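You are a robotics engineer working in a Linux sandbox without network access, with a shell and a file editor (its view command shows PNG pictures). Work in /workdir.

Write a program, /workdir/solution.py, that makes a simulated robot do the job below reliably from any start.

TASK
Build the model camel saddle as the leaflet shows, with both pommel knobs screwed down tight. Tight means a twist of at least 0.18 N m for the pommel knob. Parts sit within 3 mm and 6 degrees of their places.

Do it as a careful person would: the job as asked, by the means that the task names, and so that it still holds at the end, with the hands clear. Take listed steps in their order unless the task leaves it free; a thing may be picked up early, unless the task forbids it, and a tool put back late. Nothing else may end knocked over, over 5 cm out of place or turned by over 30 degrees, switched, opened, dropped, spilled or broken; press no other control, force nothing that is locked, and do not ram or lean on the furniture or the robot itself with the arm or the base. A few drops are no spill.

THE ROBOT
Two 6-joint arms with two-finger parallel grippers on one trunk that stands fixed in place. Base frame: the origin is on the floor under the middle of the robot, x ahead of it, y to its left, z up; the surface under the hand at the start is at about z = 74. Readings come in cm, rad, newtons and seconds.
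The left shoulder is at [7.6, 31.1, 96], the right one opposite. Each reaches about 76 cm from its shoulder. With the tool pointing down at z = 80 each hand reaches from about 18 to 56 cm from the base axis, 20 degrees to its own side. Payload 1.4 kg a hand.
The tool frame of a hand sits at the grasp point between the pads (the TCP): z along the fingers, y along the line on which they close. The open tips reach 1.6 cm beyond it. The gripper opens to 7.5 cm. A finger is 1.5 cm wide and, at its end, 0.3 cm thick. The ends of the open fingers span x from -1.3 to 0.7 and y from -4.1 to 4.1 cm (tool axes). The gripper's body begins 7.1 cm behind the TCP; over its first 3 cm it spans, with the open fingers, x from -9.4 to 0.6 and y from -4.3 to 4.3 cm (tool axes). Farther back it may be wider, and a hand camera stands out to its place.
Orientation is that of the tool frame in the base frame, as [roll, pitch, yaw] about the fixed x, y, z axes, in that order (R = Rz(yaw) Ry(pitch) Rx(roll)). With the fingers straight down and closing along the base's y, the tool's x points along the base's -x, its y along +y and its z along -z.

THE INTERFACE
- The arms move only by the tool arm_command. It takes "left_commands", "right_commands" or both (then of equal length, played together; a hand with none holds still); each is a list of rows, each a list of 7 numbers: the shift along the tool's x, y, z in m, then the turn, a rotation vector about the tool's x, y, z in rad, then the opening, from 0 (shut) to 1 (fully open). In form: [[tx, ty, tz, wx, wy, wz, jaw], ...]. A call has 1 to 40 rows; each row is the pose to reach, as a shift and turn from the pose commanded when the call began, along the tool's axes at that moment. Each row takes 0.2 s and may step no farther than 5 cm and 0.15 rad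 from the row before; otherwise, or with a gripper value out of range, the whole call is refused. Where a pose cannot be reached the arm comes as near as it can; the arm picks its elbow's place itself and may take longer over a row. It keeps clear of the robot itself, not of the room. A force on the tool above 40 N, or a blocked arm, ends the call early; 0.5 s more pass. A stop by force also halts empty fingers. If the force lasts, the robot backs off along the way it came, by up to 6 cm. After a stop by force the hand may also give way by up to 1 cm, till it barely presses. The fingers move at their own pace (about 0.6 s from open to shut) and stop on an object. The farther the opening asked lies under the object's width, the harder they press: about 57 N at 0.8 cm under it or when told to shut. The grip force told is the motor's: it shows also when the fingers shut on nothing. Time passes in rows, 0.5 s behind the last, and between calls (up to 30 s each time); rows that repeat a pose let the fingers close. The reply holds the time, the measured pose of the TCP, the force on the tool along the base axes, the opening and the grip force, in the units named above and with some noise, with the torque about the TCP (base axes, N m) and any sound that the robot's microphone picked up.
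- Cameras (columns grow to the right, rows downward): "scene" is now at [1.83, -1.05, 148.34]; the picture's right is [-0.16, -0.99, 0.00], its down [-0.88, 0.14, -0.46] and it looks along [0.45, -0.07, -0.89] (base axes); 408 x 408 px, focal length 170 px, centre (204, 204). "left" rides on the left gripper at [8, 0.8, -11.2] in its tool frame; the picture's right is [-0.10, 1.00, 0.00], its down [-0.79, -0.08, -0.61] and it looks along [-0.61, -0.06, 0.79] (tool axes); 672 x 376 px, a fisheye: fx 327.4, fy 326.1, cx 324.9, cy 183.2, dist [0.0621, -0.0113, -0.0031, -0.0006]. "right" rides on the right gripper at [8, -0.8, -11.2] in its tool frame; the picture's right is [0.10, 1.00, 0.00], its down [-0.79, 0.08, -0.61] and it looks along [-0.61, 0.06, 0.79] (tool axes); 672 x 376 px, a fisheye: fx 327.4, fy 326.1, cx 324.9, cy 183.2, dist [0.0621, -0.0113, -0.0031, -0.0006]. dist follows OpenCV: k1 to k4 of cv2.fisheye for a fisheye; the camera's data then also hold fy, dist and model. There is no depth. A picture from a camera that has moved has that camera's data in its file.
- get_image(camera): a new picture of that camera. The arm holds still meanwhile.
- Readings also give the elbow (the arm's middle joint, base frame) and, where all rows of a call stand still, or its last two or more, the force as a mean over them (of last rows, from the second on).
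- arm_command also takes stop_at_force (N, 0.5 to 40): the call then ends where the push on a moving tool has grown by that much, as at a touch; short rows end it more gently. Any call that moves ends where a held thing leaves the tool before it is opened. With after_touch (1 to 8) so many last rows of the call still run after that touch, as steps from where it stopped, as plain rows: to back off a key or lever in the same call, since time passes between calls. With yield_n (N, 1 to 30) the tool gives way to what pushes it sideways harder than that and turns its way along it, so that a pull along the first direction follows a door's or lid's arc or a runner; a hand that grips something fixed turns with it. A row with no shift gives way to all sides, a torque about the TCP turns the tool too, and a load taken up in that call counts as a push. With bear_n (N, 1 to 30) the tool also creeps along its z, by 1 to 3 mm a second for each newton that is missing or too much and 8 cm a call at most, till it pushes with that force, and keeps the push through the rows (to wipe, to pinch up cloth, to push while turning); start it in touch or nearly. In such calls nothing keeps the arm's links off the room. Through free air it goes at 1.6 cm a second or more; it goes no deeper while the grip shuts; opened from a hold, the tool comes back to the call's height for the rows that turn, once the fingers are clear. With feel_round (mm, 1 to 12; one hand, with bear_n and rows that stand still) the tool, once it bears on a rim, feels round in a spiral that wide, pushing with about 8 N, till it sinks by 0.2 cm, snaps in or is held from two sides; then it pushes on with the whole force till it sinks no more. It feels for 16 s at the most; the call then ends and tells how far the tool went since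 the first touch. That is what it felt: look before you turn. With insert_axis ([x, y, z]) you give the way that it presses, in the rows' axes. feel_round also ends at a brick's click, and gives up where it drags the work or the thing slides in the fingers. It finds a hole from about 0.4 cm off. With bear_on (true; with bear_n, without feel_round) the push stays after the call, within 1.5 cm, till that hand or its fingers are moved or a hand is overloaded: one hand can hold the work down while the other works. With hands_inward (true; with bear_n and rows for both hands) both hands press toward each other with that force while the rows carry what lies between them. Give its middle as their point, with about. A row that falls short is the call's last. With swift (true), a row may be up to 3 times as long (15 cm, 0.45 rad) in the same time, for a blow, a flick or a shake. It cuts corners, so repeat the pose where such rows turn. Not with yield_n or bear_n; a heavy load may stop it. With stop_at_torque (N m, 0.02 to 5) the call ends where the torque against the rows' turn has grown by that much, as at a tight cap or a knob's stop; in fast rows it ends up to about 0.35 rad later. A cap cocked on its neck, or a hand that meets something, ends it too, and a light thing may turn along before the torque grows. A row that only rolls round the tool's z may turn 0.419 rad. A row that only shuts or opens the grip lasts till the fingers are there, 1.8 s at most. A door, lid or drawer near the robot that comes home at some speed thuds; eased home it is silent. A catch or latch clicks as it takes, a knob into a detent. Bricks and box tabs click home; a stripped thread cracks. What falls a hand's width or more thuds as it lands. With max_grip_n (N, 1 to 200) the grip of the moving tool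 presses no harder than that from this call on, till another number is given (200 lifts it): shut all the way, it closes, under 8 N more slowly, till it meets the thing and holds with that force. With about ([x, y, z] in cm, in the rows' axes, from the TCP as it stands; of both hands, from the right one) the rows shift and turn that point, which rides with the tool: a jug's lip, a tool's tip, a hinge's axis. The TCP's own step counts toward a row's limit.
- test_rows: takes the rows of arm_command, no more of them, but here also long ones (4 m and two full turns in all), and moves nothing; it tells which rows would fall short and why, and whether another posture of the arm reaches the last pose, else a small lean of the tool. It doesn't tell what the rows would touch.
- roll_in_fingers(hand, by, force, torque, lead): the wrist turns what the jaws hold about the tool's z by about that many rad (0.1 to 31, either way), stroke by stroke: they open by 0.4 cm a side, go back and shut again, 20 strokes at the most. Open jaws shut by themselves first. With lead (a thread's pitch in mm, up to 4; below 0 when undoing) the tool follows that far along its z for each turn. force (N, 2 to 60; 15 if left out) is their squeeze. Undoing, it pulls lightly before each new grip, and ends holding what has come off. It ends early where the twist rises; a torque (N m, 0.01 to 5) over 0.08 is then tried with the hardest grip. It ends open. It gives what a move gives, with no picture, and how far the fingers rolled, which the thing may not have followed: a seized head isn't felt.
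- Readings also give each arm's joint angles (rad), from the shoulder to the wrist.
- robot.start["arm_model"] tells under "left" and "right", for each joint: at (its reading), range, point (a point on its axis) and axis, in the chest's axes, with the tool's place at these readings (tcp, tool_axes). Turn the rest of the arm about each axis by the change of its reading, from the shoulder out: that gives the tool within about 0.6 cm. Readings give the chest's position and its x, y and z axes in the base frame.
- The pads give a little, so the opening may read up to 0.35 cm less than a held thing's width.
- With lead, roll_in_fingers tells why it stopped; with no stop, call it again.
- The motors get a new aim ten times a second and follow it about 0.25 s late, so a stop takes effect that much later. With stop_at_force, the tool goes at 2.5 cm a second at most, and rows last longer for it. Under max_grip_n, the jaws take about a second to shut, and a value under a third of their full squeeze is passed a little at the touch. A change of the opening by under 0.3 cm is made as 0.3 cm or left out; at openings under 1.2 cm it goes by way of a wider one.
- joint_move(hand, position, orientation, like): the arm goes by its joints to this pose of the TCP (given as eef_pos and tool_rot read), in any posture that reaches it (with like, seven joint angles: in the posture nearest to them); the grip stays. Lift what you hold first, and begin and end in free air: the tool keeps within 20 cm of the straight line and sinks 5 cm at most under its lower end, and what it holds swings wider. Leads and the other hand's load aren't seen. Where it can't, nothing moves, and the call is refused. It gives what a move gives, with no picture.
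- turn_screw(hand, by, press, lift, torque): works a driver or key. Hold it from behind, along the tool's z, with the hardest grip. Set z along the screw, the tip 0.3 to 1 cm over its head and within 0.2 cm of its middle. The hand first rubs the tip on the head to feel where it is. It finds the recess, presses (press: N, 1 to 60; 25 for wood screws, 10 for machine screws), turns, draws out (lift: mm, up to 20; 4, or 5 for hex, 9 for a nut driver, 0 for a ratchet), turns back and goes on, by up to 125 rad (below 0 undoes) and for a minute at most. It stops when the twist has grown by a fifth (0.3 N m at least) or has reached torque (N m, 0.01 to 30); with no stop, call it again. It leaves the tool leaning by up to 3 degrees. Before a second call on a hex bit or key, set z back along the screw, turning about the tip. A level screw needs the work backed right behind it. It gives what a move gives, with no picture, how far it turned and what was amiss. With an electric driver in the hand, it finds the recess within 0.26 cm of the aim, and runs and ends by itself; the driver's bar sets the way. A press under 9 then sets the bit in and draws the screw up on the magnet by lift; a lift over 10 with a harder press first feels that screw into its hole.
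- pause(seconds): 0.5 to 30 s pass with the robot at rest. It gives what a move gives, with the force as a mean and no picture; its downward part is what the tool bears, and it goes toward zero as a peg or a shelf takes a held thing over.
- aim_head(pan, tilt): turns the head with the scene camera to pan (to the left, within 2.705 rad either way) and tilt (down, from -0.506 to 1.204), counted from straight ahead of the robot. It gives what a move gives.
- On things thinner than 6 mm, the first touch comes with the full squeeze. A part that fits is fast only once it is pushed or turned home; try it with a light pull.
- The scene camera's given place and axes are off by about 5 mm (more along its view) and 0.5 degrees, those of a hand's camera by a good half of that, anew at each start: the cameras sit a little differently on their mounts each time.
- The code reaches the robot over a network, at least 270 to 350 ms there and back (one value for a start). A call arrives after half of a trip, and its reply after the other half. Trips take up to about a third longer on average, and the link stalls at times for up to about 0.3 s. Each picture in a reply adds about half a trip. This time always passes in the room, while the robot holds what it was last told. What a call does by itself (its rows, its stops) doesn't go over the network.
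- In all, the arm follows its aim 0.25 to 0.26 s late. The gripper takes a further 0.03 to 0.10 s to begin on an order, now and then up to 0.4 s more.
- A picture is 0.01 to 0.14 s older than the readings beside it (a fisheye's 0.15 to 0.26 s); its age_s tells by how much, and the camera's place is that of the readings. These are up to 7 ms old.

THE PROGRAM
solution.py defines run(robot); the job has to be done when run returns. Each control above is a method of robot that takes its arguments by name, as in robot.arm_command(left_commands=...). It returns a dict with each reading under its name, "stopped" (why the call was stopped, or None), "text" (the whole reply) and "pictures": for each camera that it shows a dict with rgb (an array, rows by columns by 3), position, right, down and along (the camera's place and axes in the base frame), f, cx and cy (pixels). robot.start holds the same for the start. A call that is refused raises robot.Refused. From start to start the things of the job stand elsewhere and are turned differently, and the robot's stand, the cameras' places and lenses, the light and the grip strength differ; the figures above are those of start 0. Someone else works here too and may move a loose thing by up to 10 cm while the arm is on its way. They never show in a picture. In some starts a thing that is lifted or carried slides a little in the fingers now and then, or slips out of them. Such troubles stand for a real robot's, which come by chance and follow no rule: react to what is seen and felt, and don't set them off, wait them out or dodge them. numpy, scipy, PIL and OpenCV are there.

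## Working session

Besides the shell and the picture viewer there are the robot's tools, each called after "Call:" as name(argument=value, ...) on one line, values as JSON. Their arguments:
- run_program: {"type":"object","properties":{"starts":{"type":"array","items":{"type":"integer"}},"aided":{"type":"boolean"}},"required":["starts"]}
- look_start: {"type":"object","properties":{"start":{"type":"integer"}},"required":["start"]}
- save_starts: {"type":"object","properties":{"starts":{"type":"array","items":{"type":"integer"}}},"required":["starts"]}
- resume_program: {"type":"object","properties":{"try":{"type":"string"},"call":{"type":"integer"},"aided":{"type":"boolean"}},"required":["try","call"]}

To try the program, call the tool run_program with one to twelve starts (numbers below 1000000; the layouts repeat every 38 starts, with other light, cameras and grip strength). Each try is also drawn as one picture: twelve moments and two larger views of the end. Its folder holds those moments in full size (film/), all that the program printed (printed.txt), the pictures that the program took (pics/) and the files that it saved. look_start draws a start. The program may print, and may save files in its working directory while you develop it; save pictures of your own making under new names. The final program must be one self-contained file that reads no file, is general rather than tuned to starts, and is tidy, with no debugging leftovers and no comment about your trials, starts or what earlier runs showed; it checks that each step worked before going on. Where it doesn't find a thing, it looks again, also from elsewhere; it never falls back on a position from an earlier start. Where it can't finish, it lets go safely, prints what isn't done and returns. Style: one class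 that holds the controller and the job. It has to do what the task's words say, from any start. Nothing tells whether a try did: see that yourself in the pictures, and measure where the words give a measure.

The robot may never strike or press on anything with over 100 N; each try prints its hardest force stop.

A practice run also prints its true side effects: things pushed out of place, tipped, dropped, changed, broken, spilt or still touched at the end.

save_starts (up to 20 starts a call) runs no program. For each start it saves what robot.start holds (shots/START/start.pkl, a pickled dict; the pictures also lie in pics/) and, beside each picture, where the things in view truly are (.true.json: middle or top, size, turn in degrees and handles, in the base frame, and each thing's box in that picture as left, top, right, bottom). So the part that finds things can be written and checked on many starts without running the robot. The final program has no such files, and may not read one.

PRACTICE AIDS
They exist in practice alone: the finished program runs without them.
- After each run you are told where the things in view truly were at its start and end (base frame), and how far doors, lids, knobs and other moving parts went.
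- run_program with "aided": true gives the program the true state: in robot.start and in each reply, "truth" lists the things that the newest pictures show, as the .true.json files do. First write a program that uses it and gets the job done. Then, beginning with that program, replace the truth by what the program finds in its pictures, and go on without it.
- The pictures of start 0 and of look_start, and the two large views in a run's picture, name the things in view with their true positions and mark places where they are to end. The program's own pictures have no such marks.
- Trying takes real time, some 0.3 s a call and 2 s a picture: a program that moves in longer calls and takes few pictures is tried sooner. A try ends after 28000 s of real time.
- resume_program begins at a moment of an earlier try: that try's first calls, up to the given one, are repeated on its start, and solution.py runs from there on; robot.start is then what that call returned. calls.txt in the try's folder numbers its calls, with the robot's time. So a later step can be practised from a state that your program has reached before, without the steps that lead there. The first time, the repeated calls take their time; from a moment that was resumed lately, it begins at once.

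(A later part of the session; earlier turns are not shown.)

View /workdir/tmp/v.png

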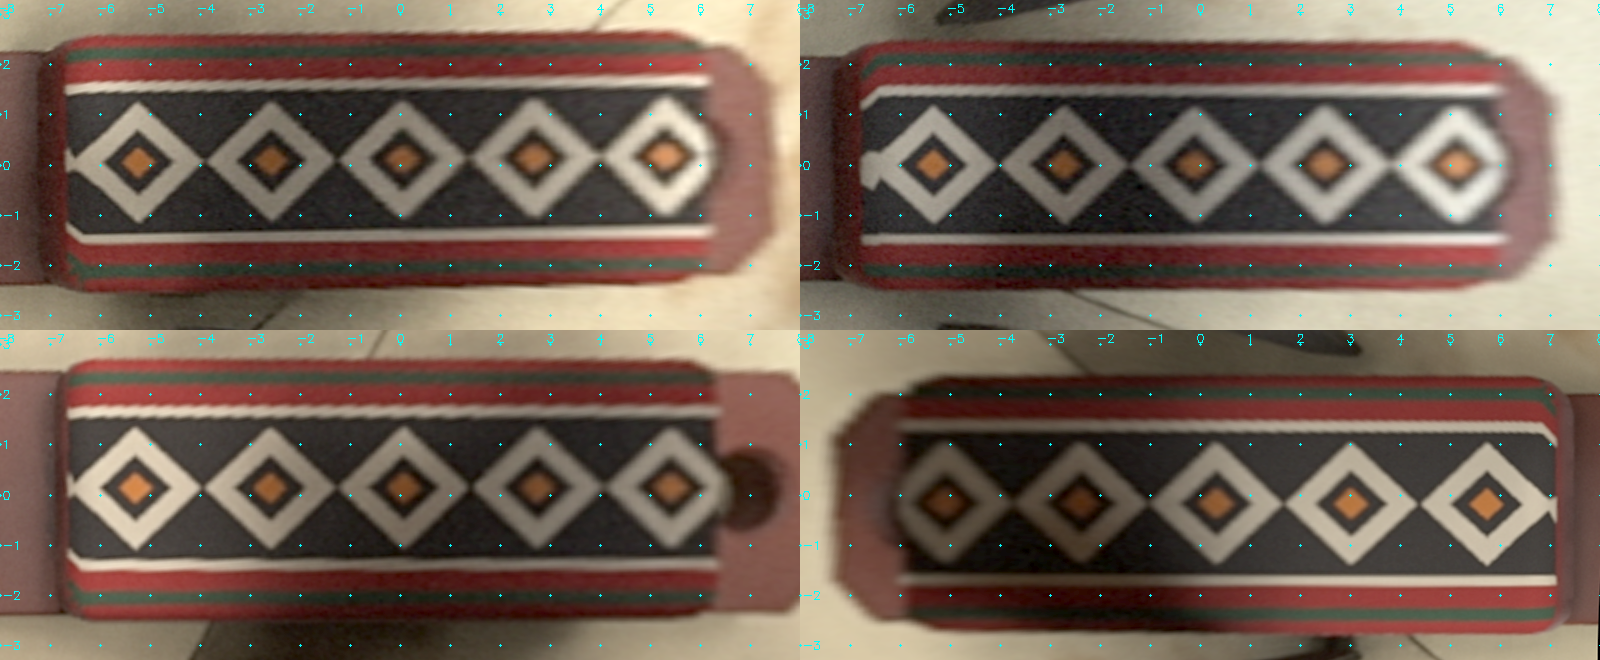

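```bash
cd /workdir && wc -l src/*.py && cat src/1_geo.py src/2_parts.py src/3_arm.py
```

```text
  213 src/1_geo.py
   83 src/2_parts.py
  114 src/3_arm.py
  138 src/4_cam.py
  113 src/5_fit.py
  117 src/6_find.py
  918 src/7_job.py
 1696 total
"""Builds the model camel saddle: lattices, arches, seat, collars and knobs on the frame.

Lengths are in cm, angles in rad, poses are 4 x 4 matrices in the base frame.
"""
from itertools import chain
from types import SimpleNamespace as Record

import cv2
import numpy as np
from scipy.spatial import ConvexHull
from scipy.spatial.transform import Rotation

# ---------------------------------------------------------------- poses

UP = np.array([0.0, 0.0, 1.0])
DOWN = np.diag([-1.0, 1.0, -1.0])
inv = np.linalg.inv
norm = np.linalg.norm
rad = np.radians


def turn(vector):
    return cv2.Rodrigues(np.asarray(vector, float))[0]


def turn_vector(R):
    return Rotation.from_matrix(R).as_rotvec()


def rx(angle):
    return turn([angle, 0, 0])


def ry(angle):
    return turn([0, angle, 0])


def rz(angle):
    return turn([0, 0, angle])


def pose(p=(0, 0, 0), R=np.eye(3)):
    T = np.eye(4)
    T[:3, :3], T[:3, 3] = R, p
    return T


def twist(v):
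    """The pose reached by shifting and turning at once."""
    return pose(turn(v[3:] / 2) @ v[:3], turn(v[3:]))


def poses_of(shifts, turns):
    """Poses from arrays of shifts and turn vectors."""
    T = np.zeros(turns.shape[:-1] + (4, 4))
    T[..., :3, :3] = Rotation.from_rotvec(turns.reshape(-1, 3)).as_matrix().reshape(turns.shape + (3,))
    T[..., :3, 3], T[..., 3, 3] = shifts, 1
    return T


def untwist(T):
    return np.r_[T[:3, 3], turn_vector(T[:3, :3])]


def apply(T, points):
    return np.asarray(points, float) @ T[:3, :3].T + T[:3, 3]


def raised(T, dz):
    return pose([0, 0, dz]) @ T


def between(A, B, share):
    return pose(A[:3, 3] + share * (B[:3, 3] - A[:3, 3]),
                A[:3, :3] @ turn(share * turn_vector(A[:3, :3].T @ B[:3, :3])))


def gap(A, B):
    """The distance and the angle between two poses."""
    step = untwist(inv(A) @ B)
    return norm(step[:3]), norm(step[3:])


def heading(T):
    return np.arctan2(T[1, 0], T[0, 0])


def wrap(angle, period=2 * np.pi):
    return (angle + period / 2) % period - period / 2


def unit(v):
    return v / np.maximum(norm(v, axis=-1, keepdims=True), 1e-12)


# ---------------------------------------------------------------- shapes


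def solid(points, sharp=rad(55)):
    """A convex solid; its edges carry the normals of their faces and a mark if they are sharp."""
    points = np.asarray(points, float)
    hull = ConvexHull(points)
    normals = hull.equations[:, :3]
    edges = []
    for i, neighbours in enumerate(hull.neighbors):
        for k, j in enumerate(neighbours):
            if j > i and normals[i] @ normals[j] < 0.9999:
                a, b = points[np.delete(hull.simplices[i], k)]
                edges.append((a, b, normals[i], normals[j], int(normals[i] @ normals[j] < np.cos(sharp))))
    corners = points[hull.vertices]
    middle = (corners.min(0) + corners.max(0)) / 2
    return Record(planes=np.unique(hull.equations.round(5), axis=0), edges=edges, corners=corners,
                  middle=middle, radius=norm(corners - middle, axis=1).max())


def box(middle, size, bevel=0.0):
    signs = np.array([[x, y, z] for x in (-1, 1) for y in (-1, 1) for z in (-1, 1)])
    half = np.array(size) / 2
    if not bevel:
        return solid(middle + signs * half)
    steps = np.vstack([np.eye(3), unit(1 - np.eye(3))])
    return solid(np.vstack([middle + signs * (half - bevel + bevel * step) for step in steps]))


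def ring(radius, z, middle=(0, 0), sides=20):
    angles = np.arange(sides) * 2 * np.pi / sides
    return np.c_[middle[0] + radius * np.cos(angles), middle[1] + radius * np.sin(angles), np.full(sides, z)]


def lathe(profile, sharp=rad(55)):
    return solid(np.vstack([ring(radius, z) for radius, z in profile]), sharp)


def rod(a, b, radius):
    a, b = np.array(a, float), np.array(b, float)
    across = np.linalg.svd((b - a)[None])[2][1:]
    rim = ring(radius, 0, sides=8)[:, :2] @ across
    return solid(np.vstack([a + rim, b + rim]), np.pi)


def rim_of_hole(loop):
    """The edges round a dark opening in an upward face; the loop runs anticlockwise."""
    loop = np.asarray(loop, float)
    return [(a, b, UP, unit(np.cross(UP, b - a)), 2) for a, b in zip(loop, np.roll(loop, -1, 0))]


def rectangle(x, y, z, length, width):
    return [(x + i * length / 2, y + j * width / 2, z) for i, j in ((-1, -1), (1, -1), (1, 1), (-1, 1))]


def depth_in(piece, points):
    """How far the points lie inside the solid; outside it, minus their distance or less."""
    return -(points @ piece.planes[:, :3].T + piece.planes[:, 3]).max(-1)


def cloud_of(solids, spacing):
    """Points on the surfaces of the solids."""
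    points = []
    for piece in solids:
        axes = [np.linspace(a, b, int((b - a) / spacing) + 2)
                for a, b in zip(piece.corners.min(0), piece.corners.max(0))]
        grid = np.stack(np.meshgrid(*axes), -1).reshape(-1, 3)
        depth = depth_in(piece, grid)
        points += [np.linspace(a, b, int(norm(b - a) / spacing) + 2) for a, b, *_ in piece.edges]
        points.append(grid[(depth > -0.05) & (depth < 0.7 * spacing)])
    points = np.vstack(points)
    return points[np.unique(np.rint(points / (0.6 * spacing)), axis=0, return_index=True)[1]]


def shape(solids, holes=(), hidden=(), spacing=0.3):
    """A rigid shape with points along its outer edges. Hidden solids only block the view and the way."""
    rows = []
    for a, b, n1, n2, kind in [edge for piece in solids for edge in piece.edges] + list(holes):
        length = norm(b - a)
        count = max(1, int(round(length / spacing)))
        if length > 0.12:
            for t in (np.arange(count) + 0.5) / count:
                rows.append(np.r_[a + t * (b - a), (b - a) / length, n1, n2, kind, length / count])
    rows = np.array(rows)
    P, N1, N2 = rows[:, :3], rows[:, 6:9], rows[:, 9:12]
    keep = np.ones(len(rows), bool)
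    for piece in solids:
        for n, m in ((N1, N2), (N2, N1)):
            inward = unit(m - n * (m * n).sum(1, keepdims=True))
            keep &= (depth_in(piece, P + 0.02 * n - 0.01 * inward) < 0.005) | (rows[:, 12] == 2)
    rows = rows[keep]
    solids = list(solids) + list(hidden)
    return Record(solids=solids, P=rows[:, :3], along=rows[:, 3:6], N1=rows[:, 6:9], N2=rows[:, 9:12],
                  kind=rows[:, 12].astype(int), length=rows[:, 13], cloud=cloud_of(solids, 2.5 * spacing),
                  hull=solid(np.vstack([piece.corners for piece in solids])), dark=True)


def first_hit(eye, points, bodies):
    """Where the rays from the eye first meet one of the (shape, pose) bodies; 1 is at the points."""
    hit = np.full(len(points), np.inf)
    for form, T in bodies:
        back = inv(T)
        origin = apply(back, eye)
        rays = apply(back, points) - origin
        units = unit(rays)
        for piece in form.solids:
            to = piece.middle - origin
            near = np.flatnonzero(to @ to - np.maximum(units @ to, 0) ** 2 < piece.radius ** 2)
            if len(near):
                slope = rays[near] @ piece.planes[:, :3].T
                slope[np.abs(slope) < 1e-9] = 1e-9
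                t = -(piece.planes[:, :3] @ origin + piece.planes[:, 3]) / slope
                enter = np.where(slope < 0, t, 0).max(1)
                leave = np.where(slope > 0, t, np.inf).min(1)
                hit[near] = np.minimum(hit[near], np.where(enter < leave, enter, np.inf))
    return hit


# ---------------------------------------------------------------- the things

TABLE = 74.0
BOTH = (-1, 1)


def frame_shape():
    rails = [box([0, 6 * s, 1.2], [24.98, 3.26, 2.4], 0.2) for s in BOTH]
    bars = [box([11 * s, 0, 0.7], [1.85, 10, 1.4], 0.15) for s in BOTH]
    mortises = [edge for i in BOTH for j in BOTH for x, length, width in ((8.8, 1.38, 1.8), (5.0, 1.74, 1.0))
                for edge in rim_of_hole(rectangle(i * x, j * 6.0, 2.4, length, width))]
    return shape(rails + bars, mortises)


def lattice_shape():
    bars = [box([0, 0, 6.69], [13.58, 1.28, 1.14]), box([0, 0, 1.9], [13.54, 1.28, 0.8])]
    sticks = [rod([3.05 * s - 2.42 * t, 0, 2.35], [3.05 * s + 2.42 * t, 0, 6.17], 0.31) for s in BOTH for t in BOTH]
    return shape(bars + sticks, hidden=[box([5 * s, 0, 0.75], [1.6, 0.9, 1.5]) for s in BOTH])


def arch_shape():
    outlines = ([(4.84, 1.5), (7.16, 1.5), (7.16, 6.73), (4.84, 6.46), (4.84, 5.96)],
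                [(4.84, 5.96), (7.16, 6.73), (2.6, 11.28), (0, 11.28), (0, 9.0)])
    legs = [solid([(0.865 * t, s * y, z) for y, z in outline for t in BOTH]) for outline in outlines for s in BOTH]
    post = [lathe([(0.78, 11.2), (0.78, 15.0)]), lathe([(0.3, 14.9), (0.3, 16.35), (0.18, 16.55)])]
    return shape(legs + post, hidden=[box([0, 6 * s, 0.75], [1.3, 1.75, 1.5]) for s in BOTH])


def seat_shape():
    half = [(10.78, 0), (10.78, 1.69), (9.78, 2.69), (8.8, 2.69), (7.8, 2.69), (6.8, 2.69), (6.8, 0)]
    outer = half + [(x, -y) for x, y in half[5:0:-1]]
    inner = ring(0.93, 0, (8.8, 0), 12)[:, :2]
    ends = [solid([(s * x, y, z) for x, y in (outer[k - 1], outer[k], inner[k - 1], inner[k]) for z in (0, 1.02)])
            for k in range(12) for s in BOTH]
    return shape(ends + [box([0, 0, 0.51], [13.6, 5.38, 1.02]), box([0, 0, 1.65], [13.03, 5.13, 2], 0.45)])


def grasps(spots, pitches, yaws=(0,), best=0):
    """(cost, tool pose in the thing's axes) for each spot (x, y, z, cost), forward pitch and yaw in degrees."""
    return [(spot[3] + abs(pitch - best) / 40 + abs(yaw) / 80, pose(spot[:3], rz(rad(yaw)) @ ry(-rad(pitch)) @ DOWN))
            for spot in spots for pitch in pitches for yaw in yaws]


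def kind(name, form, hue, turns=2, holds=(), width=0.0, entry=0.0, clear=0.0):
    """A kind of thing.

    `hue`: how red and how yellow it is (None for white); `turns`: the count of its poses that look alike;
    `width`: the jaws' opening on it; `entry`: the depth of its fit; `clear`: the rise that frees it.
    """
    return Record(name=name, form=form, hue=hue, grasps=sorted(holds, key=lambda hold: hold[0]), width=width,
                  entry=entry, clear=clear, round=turns > 2,
                  turns=np.array([pose(R=rz(2 * np.pi * i / turns)) for i in range(turns)]))


FRAME = kind("frame", frame_shape(), (0.27, 0.09), width=3.2, clear=1.5,
             holds=grasps([(x, 6 * s, 2.0, abs(x) / 8) for x in (0, -3, 3, -6) for s in BOTH], (0, 20, 35, 50)))
LATTICE = kind("side lattice", lattice_shape(), (0.22, 0.08), width=1.22, entry=1.5, clear=1.5,
               holds=grasps([(x, 0, 6.7, abs(x + 1.5) / 5) for x in (-1.5, 0, -3.5, -5, 2)], (0, 10, 20, 30, 40, 50, 60)))
ARCH = kind("arch", arch_shape(), (0.2, 0.3), width=1.56, entry=1.5, clear=1.5,
            holds=grasps([(0, 0, 13.4, 0)], (0, 15, 30, 45, 55), (0, -30, 30, -55, 55)))
SEAT = kind("seat", seat_shape(), (0.36, -0.04), width=5.3, entry=3.75, clear=5.3,
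            holds=grasps([(x, 0, 1.95, abs(x + 3) / 5) for x in (-3, -4.5, -1, 1)], (0, 10, 20, 30, 40, 50)))
COLLAR = kind("collar", shape([lathe([(1.05, 0), (1.14, 0.1), (1.16, 2.88), (1.06, 3.0)], np.pi)], spacing=0.2),
              (0.17, 0.47), turns=16, width=2.25, entry=2.5, clear=4.05, holds=grasps([(0, 0, 2.3, 0)], (0, 15, 30, 45, 55)))
KNOB = kind("knob", shape([lathe([(1.13, 0), (1.13, 1.63)]),
                           lathe([(1.55, 1.53), (1.67, 1.8), (1.67, 2.76), (0.99, 3.14)], rad(80))]),
            (0.2, 0.15), turns=16, width=3.3, entry=1.05, clear=1.1, holds=grasps([(0, 0, 2.3, 0)], (0, 15, 30, 45, 55, 62)))
ARCH_RACK = kind("arch rack", shape([box([0, 0, 1.32], [11, 15.92, 2.64], 0.16)]), (0.07, -0.04))
LATTICE_RACK = kind("lattice rack", shape([box([0, 0, 1.28], [14.94, 9.96, 2.56])]), (0.07, -0.04))
LEAFLET = kind("leaflet", shape([solid([(21.05 * s, y + t, z) for s in BOTH for t in (0, 0.3)
                                        for y, z in ((-9.5, 0.5), (5.25, 26.55))])], spacing=0.7), None, turns=1)
LEAFLET.form.dark = False

# Where parts stand in the axes of what carries them.
RACKS = [(ARCH_RACK, ARCH, [pose([3.2 * s, 0, 1.1]) for s in BOTH]),
         (LATTICE_RACK, LATTICE, [pose([0, 3.0 * s, 1.1]) for s in BOTH])]
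KNOB_SEAT = 16.4
SLOTS = {LATTICE.name: [pose([0, 6 * s, 0.9]) for s in BOTH],
         ARCH.name: [pose([8.8 * s, 0, 0.9]) for s in BOTH],
         SEAT.name: [pose([0, 0, 12.2])],
         COLLAR.name: [pose([8.8 * s, 0, 13.4]) for s in BOTH],
         KNOB.name: [pose([8.8 * s, 0, KNOB_SEAT]) for s in BOTH]}
STEPS = (LATTICE, ARCH, SEAT, COLLAR, KNOB)
# ---------------------------------------------------------------- the arm

UPPER_ARM, FOREARM, CRANK, WRIST = 26.4, np.hypot(24.5, 6), np.arctan2(6, 24.5), 7.4
HAND = np.array([4.4, 0, 16.63])
LOWEST = np.array([-2.5, -1.536, 0.035, -1.536, -1.536, -2.059])
HIGHEST = np.array([2.5, 2.059, 3.054, 1.536, 1.536, 2.059])
FULL_OPENING = 7.5


def shoulder_of(side):
    return np.array([6.0, 30.0 * side, 96.0])


def links_of(side, joints):
    """The elbow, the two wrist joints and the tool's axes."""
    swing, lift, bend, nod, tilt, roll = joints
    angles = np.array([lift, lift + bend - CRANK, lift + bend + nod])
    lengths = np.array([UPPER_ARM, FOREARM, WRIST])
    out, up = 2 + np.cumsum(lengths * np.sin(angles)), np.cumsum(lengths * np.cos(angles))
    points = shoulder_of(side) + np.array([out * np.cos(swing), out * np.sin(swing), up]).T
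    return points, rz(swing) @ ry(angles[2] - np.pi) @ rx(tilt) @ rz(roll) @ DOWN


def tool_of(side, joints):
    points, R = links_of(side, joints)
    return pose(points[2] + R @ HAND, R)


def joints_of(side, T):
    """Joint angles for one or many tool poses; the elbow is straight where a pose is too far."""
    x, y, z = np.moveaxis(T[..., :3, 3] - T[..., :3, :3] @ HAND - shoulder_of(side), -1, 0)
    swing = np.arctan2(y, x)
    c, s = np.cos(swing)[..., None], np.sin(swing)[..., None]
    first, second, third = np.moveaxis(T[..., :3, :3] @ DOWN, -2, 0)
    first, second = c * first + s * second, c * second - s * first
    lean = np.arctan2(first[..., 2], third[..., 2])
    out, up = np.hypot(x, y) - 2 + WRIST * np.sin(lean), z + WRIST * np.cos(lean)
    elbow = np.arccos(np.clip((out ** 2 + up ** 2 - UPPER_ARM ** 2 - FOREARM ** 2) / (2 * UPPER_ARM * FOREARM), -1, 1))
    lift = np.arctan2(out, up) - np.arctan2(FOREARM * np.sin(elbow), UPPER_ARM + FOREARM * np.cos(elbow))
    return np.stack([swing, lift, elbow + CRANK, lean + np.pi - lift - elbow - CRANK,
                     -np.arcsin(np.clip(second[..., 2], -1, 1)), np.arctan2(second[..., 0], second[..., 1])], -1)


def slack(joints):
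    """How far the joints are from their limits and the elbow from being stretched."""
    return np.minimum(np.minimum(joints - LOWEST, HIGHEST - joints).min(-1), joints[..., 2] - CRANK - 0.35)


def finger_shape():
    """One finger, its pad at y = 0."""
    levels = [[(x, y, z) for x in (front, back) for y in (0, thickness)] for z, front, back, thickness in
              ((1.53, 0.63, -0.61, 0.26), (-1.39, 0.82, -2.71, 0.63), (-5.0, 0.88, -5.02, 2.07))]
    form = shape([solid(levels[0] + levels[1], np.pi), solid(levels[1] + levels[2], np.pi)],
                 hidden=[box([-4.25, 1.3, -6.05], [10.3, 2.6, 2.1])], spacing=0.15)
    form.length[form.P[:, 2] < -4.3] = 0
    return form


FINGER = finger_shape()
PALM = box([-4.2, 0, -8.6], [10.8, 9.0, 3.2])
HAND_BODY = [PALM, box([-4.4, 0, -16], [7.4, 7.4, 12]),
             solid([(x, 2.3 * s, z) for s in BOTH
                    for x, z in ((10.6, -14), (10, -11.3), (7.2, -9.4), (-1, -10), (-1, -17))])]
BEAM = cloud_of([box([9, 0, 85], [18, 96, 15])], 2.5)


def finger_poses(width):
    return [pose([0, s * width / 2, 0], np.diag([1, s, 1])) for s in BOTH]


def hand_solids(width, load=()):
    """The planes and corners of the hand's solids in the tool's axes; `load` lists the held (shape, pose)."""
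    parts = [(piece, T) for piece in FINGER.solids for T in finger_poses(width)]
    parts += [(piece, np.eye(4)) for piece in HAND_BODY] + [(form.hull, T) for form, T in load]
    corners = [apply(T, piece.corners) for piece, T in parts]
    return Record(planes=[piece.planes @ inv(T) for piece, T in parts], corners=np.vstack(corners),
                  boxes=[(points.min(0), points.max(0)) for points in corners])


def clearance(links, tool, hand, cloud, enough):
    """The arm's distance from the cloud and from the table, up to `enough`."""
    R, tip = tool[:3, :3], tool[:3, 3]
    room = min(enough, (hand.corners @ R[2]).min() + tip[2] - TABLE + 0.3)
    local = (cloud - tip) @ R
    local = local[((local > hand.corners.min(0) - room) & (local < hand.corners.max(0) + room)).all(1)]
    for planes, (low, high) in zip(hand.planes, hand.boxes):
        near = local[((local > low - room) & (local < high + room)).all(1)]
        if len(near):
            room = min(room, (near @ planes[:, :3].T + planes[:, 3]).max(1).min())
    high = cloud[cloud[:, 2] > links[:, 2].min() - 5 - room]
    for a, b, radius in ((links[0], links[1], 5.0), (links[1], links[2], 4.2)):
        if len(high):
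            along = np.clip((high - a) @ (b - a) / ((b - a) @ (b - a)), 0, 1)
            room = min(room, norm(high - a - along[:, None] * (b - a), axis=1).min() - radius)
    return room


def arm_cloud(side, joints, hand):
    """Points on an arm and its hand, for the other arm to keep away from."""
    links, R = links_of(side, joints)
    spine = np.vstack([np.linspace(links[0], links[1], 9), links[2]])
    skin = (spine[:, None] + 4.5 * np.vstack([np.eye(3), -np.eye(3)])).reshape(-1, 3)
    return np.vstack([skin] + [apply(tool_of(side, joints), np.stack(np.meshgrid(*np.linspace(low, high, 4).T), -1))
                               .reshape(-1, 3) for low, high in hand.boxes])


def joint_path(side, corners, step, turn_step):
    """Joint angles along the straight ways between the corners, in steps of limited length and turn."""
    path = []
    for a, b in zip(corners, corners[1:]):
        poses = [tool_of(side, joints) for joints in np.linspace(a, b, 6)]
        gaps = np.array([gap(A, B) for A, B in zip(poses, poses[1:])]).max(0) * 5
        path += list(np.linspace(a, b, int(max(gaps[0] / step, gaps[1] / turn_step)) + 2)[1:])
    return path
```

```bash
cd /workdir && cat src/4_cam.py src/5_fit.py src/6_find.py
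```

```text
# ---------------------------------------------------------------- pictures

GREY = np.float32([0.1, 0.25, 0.65])


def make_view(picture):
    """A picture with its lens and its stated camera pose."""
    axes = np.array([picture["right"], picture["down"], picture["along"]], float).T
    rgb = np.ascontiguousarray(picture["rgb"])
    focal = np.array([picture["f"], picture.get("fy", picture["f"])], float)
    bend = np.array(picture["dist"], float) if picture.get("model") == "fisheye" else None
    return Record(rgb=rgb, colours=rgb.astype(np.float32), focal=focal, bend=bend,
                  centre=np.array([picture["cx"], picture["cy"]], float), size=np.array(rgb.shape[1::-1]),
                  T=pose(picture["position"], Rotation.from_matrix(axes).as_matrix()), blind=None)


def bent(angle, k):
    a2 = angle * angle
    return angle * (1 + a2 * (k[0] + a2 * (k[1] + a2 * (k[2] + a2 * k[3]))))


def project(view, points):
    """Pixels of points given in the camera's axes."""
    if view.bend is None:
        return points[..., :2] / np.maximum(points[..., 2:], 1e-3) * view.focal + view.centre
    r = np.maximum(norm(points[..., :2], axis=-1, keepdims=True), 1e-9)
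    angle = np.minimum(np.arctan2(r, points[..., 2:]), 1.3)
    return points[..., :2] / r * bent(angle, view.bend) * view.focal + view.centre


def rays_of(view, pixels):
    """Unit rays, in the camera's axes, through the pixels."""
    xy = (np.asarray(pixels, float) - view.centre) / view.focal
    if view.bend is None:
        return unit(np.concatenate([xy, np.ones_like(xy[..., :1])], -1))
    r = np.maximum(norm(xy, axis=-1, keepdims=True), 1e-9)
    table = np.linspace(0, 1.3, 400)
    angle = np.interp(r, bent(table, view.bend), table)
    return np.concatenate([xy / r * np.sin(angle), np.cos(angle)], -1)


def usable(view, pixels, border=3):
    inside = ((pixels > border) & (pixels < view.size - 1 - border)).all(-1)
    if view.blind is not None:
        at = np.clip(np.rint(pixels), 0, view.size - 1).astype(int)
        inside &= ~view.blind[at[..., 1], at[..., 0]]
    return inside


def lookup(image, pixels):
    count = pixels.size // 2
    grid = np.resize(pixels.astype(np.float32), (count // 512 + 1, 512, 2))
    values = cv2.remap(image, grid, None, cv2.INTER_LINEAR, borderMode=cv2.BORDER_REPLICATE)
    return values.reshape(-1, *image.shape[2:])[:count].reshape(pixels.shape[:-1] + image.shape[2:])


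def visible_edges(view, form, T, others=(), most=500):
    """The edge points of a shape that the view shows.

    The normals point away from the shape or onto a top face; `sign` is 1 where that side has to be the brighter one.
    """
    eye = view.T[:3, 3]
    to_eye = unit(apply(inv(T), eye) - form.P)
    f1, f2 = (form.N1 * to_eye).sum(1), (form.N2 * to_eye).sum(1)
    outline = (f1 > 0) != (f2 > 0)
    index = np.flatnonzero(outline | (form.kind > 0) & (f1 > 0.08) & (f2 > 0.08) | (form.kind == 2) & (f1 > 0.08))
    to_camera = inv(view.T) @ T
    pixels = project(view, apply(to_camera, form.P[index]))
    index = index[usable(view, pixels)]
    index = index[np.linspace(0, len(index), min(len(index), 2 * most), endpoint=False).astype(int)]
    out = unit(np.cross(form.along[index], to_eye[index]))
    out *= np.sign((out * (form.N1[index] + form.N2[index])).sum(1, keepdims=True) + 1e-9)
    N1, N2 = form.N1[index], form.N2[index]
    lit = (form.kind[index] == 2) | ~outline[index] & (np.maximum(N1[:, 2], N2[:, 2]) > 0.9)
    out[lit] = -np.where(N1[:, 2:] > 0.9, N2, N1)[lit]
    bodies = [(form, T), *others]
    lifted = form.P[index] + 0.03 * unit(N1 + N2) + 0.03 * out * outline[index, None]
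    hit = first_hit(eye, apply(T, lifted), bodies)
    seen = hit > 0.998
    index, out, lit, hit = index[seen], out[seen], lit[seen], hit[seen]
    sign = (lit | outline[index] & np.isinf(hit) & form.dark).astype(float)
    P = form.P[index]
    pixels = project(view, apply(to_camera, P))
    step = (project(view, apply(to_camera, P + 0.01 * form.along[index])) - pixels) * 100
    normal = unit(step[:, ::-1] * [1, -1])
    side = ((project(view, apply(to_camera, P + 0.01 * out)) - pixels) * normal).sum(1, keepdims=True)
    weight = np.clip(norm(step, axis=1) * form.length[index] / 4, 0, 1)
    weight *= np.where(sign > 0, 1.0, np.where(outline[index], 0.6, 0.4))
    return Record(index=index, P=P, pixels=pixels, normal=normal * np.sign(side + 1e-12), sign=sign, weight=weight)


def edge_candidates(view, edges, reach):
    """Up to four steps of colour along each edge point's normal: their offsets and strengths (0 to 1)."""
    offsets = np.arange(-reach - 1.5, reach + 2)
    across = edges.normal[:, None, None] * offsets[None, :, None, None]
    along = (edges.normal[:, ::-1] * [1, -1])[:, None, None] * np.array([-1.5, 0, 1.5])[None, None, :, None]
    profile = lookup(view.colours, edges.pixels[:, None, None] + across + along).mean(2)
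    change = np.diff(profile, axis=1)
    steep = norm(change, axis=2)
    steep *= (edges.sign[:, None] == 0) | (change @ GREY > 0)
    contrast = norm(np.diff(np.log(profile + 25), axis=1), axis=2)[:, 1:-1] / np.sqrt(3)
    left, mid, right = steep[:, :-2], steep[:, 1:-1], steep[:, 2:]
    peak = np.where((mid >= left) & (mid > right), contrast, 0)
    place = offsets[1:-2] + 0.5 + 0.5 * (right - left) / np.maximum(2 * mid - left - right, 1e-6)
    best = np.argsort(-peak, axis=1)[:, :4]
    place, peak = np.take_along_axis(place, best, 1), np.take_along_axis(peak, best, 1)
    place[peak == 0] = 0
    peak *= usable(view, edges.pixels[:, None] + edges.normal[:, None] * place[..., None])
    return place, peak ** 2 / (peak ** 2 + 0.07 ** 2)


def covered(view, pieces, margin):
    """The pixels that show one of the (solid, pose in the camera's axes) or lie within the margin of one."""
    mask = np.zeros(view.rgb.shape[:2], np.uint8)
    for piece, T in pieces:
        points = apply(T, np.vstack([np.linspace(a, b, 6) for a, b, *_ in piece.edges]))
        points = points[points[:, 2] > 0.5]
        if len(points):
            cv2.fillConvexPoly(mask, cv2.convexHull(np.int32(project(view, points) + 0.5)), 1)
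    return cv2.dilate(mask, np.ones((2 * margin + 1,) * 2, np.uint8)) > 0


def hidden_by_hand(view, mount, width):
    """The pixels of a hand camera that the fingers and the palm cover."""
    back = inv(mount)
    pieces = [(piece, back @ T) for piece in FINGER.solids for T in finger_poses(width)]
    pieces += [(box([-4, 0, -7.9], [11.2, width + 3.6, 1.4]), back), (box([-4, 0, -9.2], [10, 7, 2.8]), back)]
    return covered(view, pieces, 3)


def hidden_by_robot(view, arms):
    """The pixels of the scene camera that the beam and the (side, joints) arms cover."""
    pieces = [(box([7.5, 0, 85], [15, 84, 15]), np.eye(4))]
    for side, joints in arms:
        spine = np.vstack([shoulder_of(side), links_of(side, joints)[0]])
        pieces += [(rod(a, b, 5), np.eye(4)) for a, b in zip(spine, spine[1:])]
        pieces += [(piece, tool_of(side, joints)) for piece in HAND_BODY + FINGER.solids]
    return covered(view, [(piece, inv(view.T) @ T) for piece, T in pieces], 2)
def freedom(*sigmas):
    """Columns that span a body's possible shifts and turns, in its own axes, one sigma each."""
    return np.diag(sigmas)[:, np.array(sigmas) > 0]


def adjoint(T):
    """Carries a small shift and turn from the axes of T to the axes that T is given in."""
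    R, p = T[:3, :3], T[:3, 3]
    return np.block([[R, np.cross(p, R.T).T], [np.zeros((3, 3)), R]])


def fit_edges(view, movers, camera, others=(), reaches=(8, 4, 2), start=0.0):
    """Moves bodies and camera till the bodies' edges lie on those in the picture.

    A mover is (shape, pose, span). A span, like `camera`, turns the common state (one sigma a unit)
    into a shift and turn in the body's own axes. Returns the state, its covariance, the poses,
    and for each mover the amount of edge in view and the amount found, by direction.
    """
    spans = [mover[2] for mover in movers] + [camera]
    origins = [mover[1] for mover in movers] + [view.T]
    state = np.zeros(camera.shape[1]) + start
    view = Record(**vars(view))

    def placed():
        return [T @ twist(span @ state) for T, span in zip(origins, spans)]

    for reach in reaches:
        *poses, view.T = placed()
        bodies = [(mover[0], T) for mover, T in zip(movers, poses)]
        found = {}
        for i, (form, T) in enumerate(bodies):
            edges = visible_edges(view, form, T, bodies[:i] + bodies[i + 1:] + list(others))
            if len(edges.P):
                found[i] = (edges, *edge_candidates(view, edges, reach))
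        for width in np.geomspace(reach * 0.6, max(reach * 0.25, 0.7), 4):
            *poses, view.T = placed()
            H, g = np.eye(len(state)), -state
            hits, amounts = np.zeros((2, len(movers), 2, 2))
            for i, (edges, place, strength) in found.items():
                to_camera = inv(view.T) @ poses[i]
                X = apply(to_camera, edges.P)
                pixels = project(view, X)
                slope = ((project(view, X + 0.01 * np.eye(3)[:, None]) - pixels) * edges.normal).sum(-1).T * 100
                miss = place - ((pixels - edges.pixels) * edges.normal).sum(1, keepdims=True)
                belief = strength * np.exp(-0.5 * (miss / width) ** 2)
                weight = belief / (belief.sum(1, keepdims=True) + 0.15) * edges.weight[:, None] / (2 * width) ** 2
                own = slope @ to_camera[:3, :3]
                J = np.c_[own, np.cross(edges.P, own)] @ spans[i] - np.c_[slope, np.cross(X, slope)] @ camera
                H += J.T @ (J * weight.sum(1, keepdims=True))
                g = g + J.T @ (weight * miss).sum(1)
                facing = edges.normal * np.sqrt(edges.weight)[:, None]
                amounts[i] = facing.T @ facing
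                hits[i] = facing.T @ (facing * (strength * np.exp(-0.5 * miss ** 2)).max(1, keepdims=True))
            state += np.linalg.solve(H, g)
    *poses, eye = placed()
    return Record(state=state, spread=inv(H), cost=state @ state, poses=poses, camera=eye, hits=hits, amounts=amounts,
                  **vars(tally(hits, amounts)))


def tally(hits, amounts):
    """The amount of edge in view and the share of it that was found, in all and in the worst direction."""
    hits, amounts = hits.sum(0), amounts.sum(0) + 1e-6 * np.eye(2)
    return Record(amount=amounts.trace(), share=hits.trace() / amounts.trace(),
                  worst=np.linalg.eigvals(inv(amounts) @ hits).real.min())


def fit_one(view, form, T, span, others=(), reaches=(8, 4, 2)):
    """Fits one body while the camera stays."""
    return fit_edges(view, [(form, T, span)], 0 * span, others, reaches)


def scan_edges(view, bodies, shifts, blur, others=()):
    """For each shift of the bodies, how well their outline runs along steps of brightness in the picture."""
    seen = [visible_edges(view, *body, bodies[:i] + bodies[i + 1:] + list(others), most=60)
            for i, body in enumerate(bodies)]
    points = np.vstack([apply(T, edges.P) for (_, T), edges in zip(bodies, seen)])
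    normal, sign, weight = (np.concatenate([getattr(edges, name) for edges in seen])
                            for name in ("normal", "sign", "weight"))
    if not weight.any():
        return np.zeros(len(shifts))
    grey = cv2.GaussianBlur(np.log(view.colours @ GREY + 25), (0, 0), blur)
    slopes = np.dstack(np.gradient(grey)[::-1]) * 2.5 * np.hypot(blur, 0.8)
    pixels = project(view, apply(inv(view.T), points + shifts[:, None]))
    step = (lookup(slopes, pixels) * normal).sum(-1)
    step = np.where(sign > 0, step, 0.6 * np.abs(step))
    return np.where(usable(view, pixels), step / (np.abs(step) + 0.25), 0.15) @ weight / weight.sum()


def search_edges(view, bodies, main, span, turns=(0.0,), others=(), keep=3):
    """The likeliest motions of the bodies within a level shift of `span` and the turns about the main one."""
    middle = bodies[main][1][:3, 3]
    per_pixel = norm(view.T[:3, 3] - middle) / view.focal[0]
    step = max(span / 10, 1.2 * per_pixel)
    line = np.arange(-int(span / step), int(span / step) + 1) * step
    shifts = np.array([[x, y, 0] for x in line for y in line])
    spins = [pose(middle, rz(angle)) @ pose(-middle) for angle in turns]
    scores = np.array([scan_edges(view, [(form, spin @ T) for form, T in bodies], shifts, 0.6 * step / per_pixel, others)
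                       for spin in spins])
    best = []
    for _ in range(keep):
        i, j = np.unravel_index(scores.argmax(), scores.shape)
        best.append(pose(shifts[j]) @ spins[i])
        scores[max(i - 1, 0):i + 2, norm(shifts - shifts[j], axis=1) < 2.5 * step] = -np.inf
    return best


def state_for(view, mover, camera, motion):
    """The smallest state that shows the mover as if it had made the level motion."""
    _, T, span = mover
    relative = span - adjoint(inv(T) @ view.T) @ camera
    across = np.linalg.svd(apply(inv(T), view.T[:3, 3])[None])[2][1:]
    rows = np.block([[across, np.zeros((2, 3))], [np.zeros(3), T[2, :3]]])
    return np.linalg.pinv(rows @ relative) @ rows @ untwist(inv(T) @ motion @ T)
# ---------------------------------------------------------------- finding things


def table_grid(step, xs=(14, 100), ys=(-80, 80)):
    return np.stack(np.meshgrid(np.arange(*xs, step), np.arange(*ys, step), TABLE), -1).reshape(-1, 3)


def pixels_of(view, points):
    return project(view, apply(inv(view.T), points))


def tint_of(view):
    """How dark, how red and how yellow each pixel is beside the table."""
    pixels = pixels_of(view, table_grid(1, (22, 66), (-44, 44)))
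    samples = np.vstack([lookup(view.colours, pixels[usable(view, pixels)]), view.colours[::60, ::60].reshape(-1, 3)])
    brightness = samples.sum(1)
    table = np.median(samples[brightness >= np.percentile(brightness, 55)], 0)
    red, green, blue = np.moveaxis(np.log((view.colours + 12) / (table + 12)), -1, 0).astype(np.float32)
    return -blue, red - green, green - blue


def likeness(tint, hue):
    """How much each pixel looks like a thing of that hue, from 0 to 1."""
    dark, red, yellow = tint
    if hue is None:
        return np.clip((0.5 - dark) * 5, 0, 1) * np.clip(-yellow * 15 - 0.3, 0, 1)
    depth = np.maximum(dark, 0.4)
    miss = np.hypot(red / depth - hue[0], yellow / depth - hue[1]) / 0.12
    return np.clip((dark - 0.25) * 4, 0, 1) * (0.25 + 0.75 * np.exp(-0.5 * miss ** 2))


def find_table(view):
    """An upright prism on the table's outline: the hull of the largest patch of its colour."""
    points = table_grid(1, (5, 125), (-90, 90))
    pixels = pixels_of(view, points)
    dark, red, yellow = lookup(np.dstack(tint_of(view)), pixels).T
    glare = lookup(view.colours, pixels)[:, 1] > 240
    plain = usable(view, pixels) & (dark < 0.75) & (red < 0.17) & (yellow < 0.25) & ((yellow > -0.08) | glare)
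    plain = cv2.morphologyEx(np.uint8(plain).reshape(180, 120), cv2.MORPH_OPEN, np.ones((3, 3), np.uint8))
    patches = cv2.connectedComponents(plain)[1].ravel()
    if not patches.any():
        raise RuntimeError("the table is not in view")
    top = points[patches == np.bincount(patches)[1:].argmax() + 1]
    return solid(np.vstack([top - 99 * UP, top + 99 * UP]))


def spots_on(table, step):
    """Places on the table where a thing may stand, also those in front that the robot hides from its head."""
    spots = table_grid(step)
    return spots[np.maximum(depth_in(table, spots), depth_in(table, spots + [6, 0, 0])) > 2]


def colour_test(view, parts, others):
    """A function that tells, for shifts of a pose of the (kind, local pose) parts, how well the picture's colours fit.

    It returns the likeness within the parts' outline and the likeness just outside it.
    """
    tint = tint_of(view)
    known = covered(view, [(piece, inv(view.T) @ T) for form, T in others for piece in form.solids], 1)
    known |= ~usable(view, np.indices(view.size).T, 0)
    maps, samples = [], []
    for sort, local in parts:
        cloud = sort.form.cloud[sort.form.cloud[:, 2] > 0.9]
        maps.append(cv2.GaussianBlur(np.where(known, 0.2, likeness(tint, sort.hue)).astype(np.float32), (0, 0), 0.7))
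        samples.append(apply(local, cloud[np.linspace(0, len(cloud) - 1, 100 // (len(parts) + 1)).astype(int)]))
    corners = np.vstack([apply(local, sort.form.hull.corners) for sort, local in parts])
    corners = corners[np.unique((corners @ unit(box([0, 0, 0], [2, 2, 2], 1).corners + 0.01).T).argmax(0))]
    directions = ring(1, 0, sides=12)[:, :2]
    anything = np.max(maps, 0)

    def test(T, shifts):
        inside = np.mean([lookup(image, pixels_of(view, apply(T, points) + shifts[:, None])).mean(1)
                          for image, points in zip(maps, samples)], 0)
        pixels = pixels_of(view, apply(T, corners) + shifts[:, None])
        margin = 1 + 0.8 * view.focal[0] / norm(T[:3, 3] + shifts - view.T[:3, 3], axis=1)
        rim = np.take_along_axis(pixels, (pixels @ directions.T).argmax(1)[..., None], 1) + margin[:, None, None] * directions
        rim = np.hstack([rim + share * (np.roll(rim, 1, 1) - rim) for share in (0.25, 0.75)])
        return inside, lookup(anything, rim).mean(1)

    return test


def find(view, parts, spots, others):
    """The best pose of the (kind, local pose) parts on one of the spots of the table, or None.

    Colours propose poses; each is then fitted to the picture's edges and has to stand that test.
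    """
    main = parts[0][0]
    spots = spots[usable(view, pixels_of(view, spots + 1.5 * UP), -30)]
    if not len(spots):
        return None
    test = colour_test(view, parts, others)
    even = main is not LEAFLET and norm(sum(local[:2, 3] for _, local in parts)) < 2
    period = np.pi if even else 2 * np.pi
    angles = np.zeros(1) if main.round else np.arange(0, period - 0.01, rad(10))
    scores = np.array([np.subtract(*test(pose(R=rz(angle)), spots)) for angle in angles])
    if main is LEAFLET:
        scores[np.stack([np.sin(angles), -np.cos(angles)], 1) @ unit(view.T[:2, 3] - spots[:, :2]).T < 0.5] = 0
    span = freedom(1, 1, 0, 0, 0, 0 if main.round else 0.1)
    best, best_grade = None, 0.0
    for _ in range(12):
        i, j = np.unravel_index(scores.argmax(), scores.shape)
        if scores[i, j] < 0.15:
            break
        scores[np.ix_(np.abs(wrap(angles - angles[i], period)) < 0.2, norm(spots - spots[j], axis=1) < 2)] = 0
        T = pose(spots[j], rz(angles[i]))
        reach = int(np.clip(1.5 * view.focal[0] / norm(view.T[:3, 3] - spots[j]), 4, 16))
        movers = [(sort.form, T @ local, adjoint(inv(local)) @ span) for sort, local in parts]
        fit = fit_edges(view, movers, 0 * span, others, (reach, reach * 2 // 3, 3, 2))
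        T = T @ twist(span @ fit.state)
        match = np.subtract(*test(T, np.zeros((1, 3))))[0]
        grade = fit.share + fit.worst + match
        apart = all(norm((T - other)[:3, 3]) > 3.2 for _, other in others)
        if apart and fit.amount > (8 if main.round else 15) and fit.share > 0.5 and fit.worst > 0.4 and match > 0.22:
            if grade > best_grade:
                best, best_grade = T, grade
    return best
```

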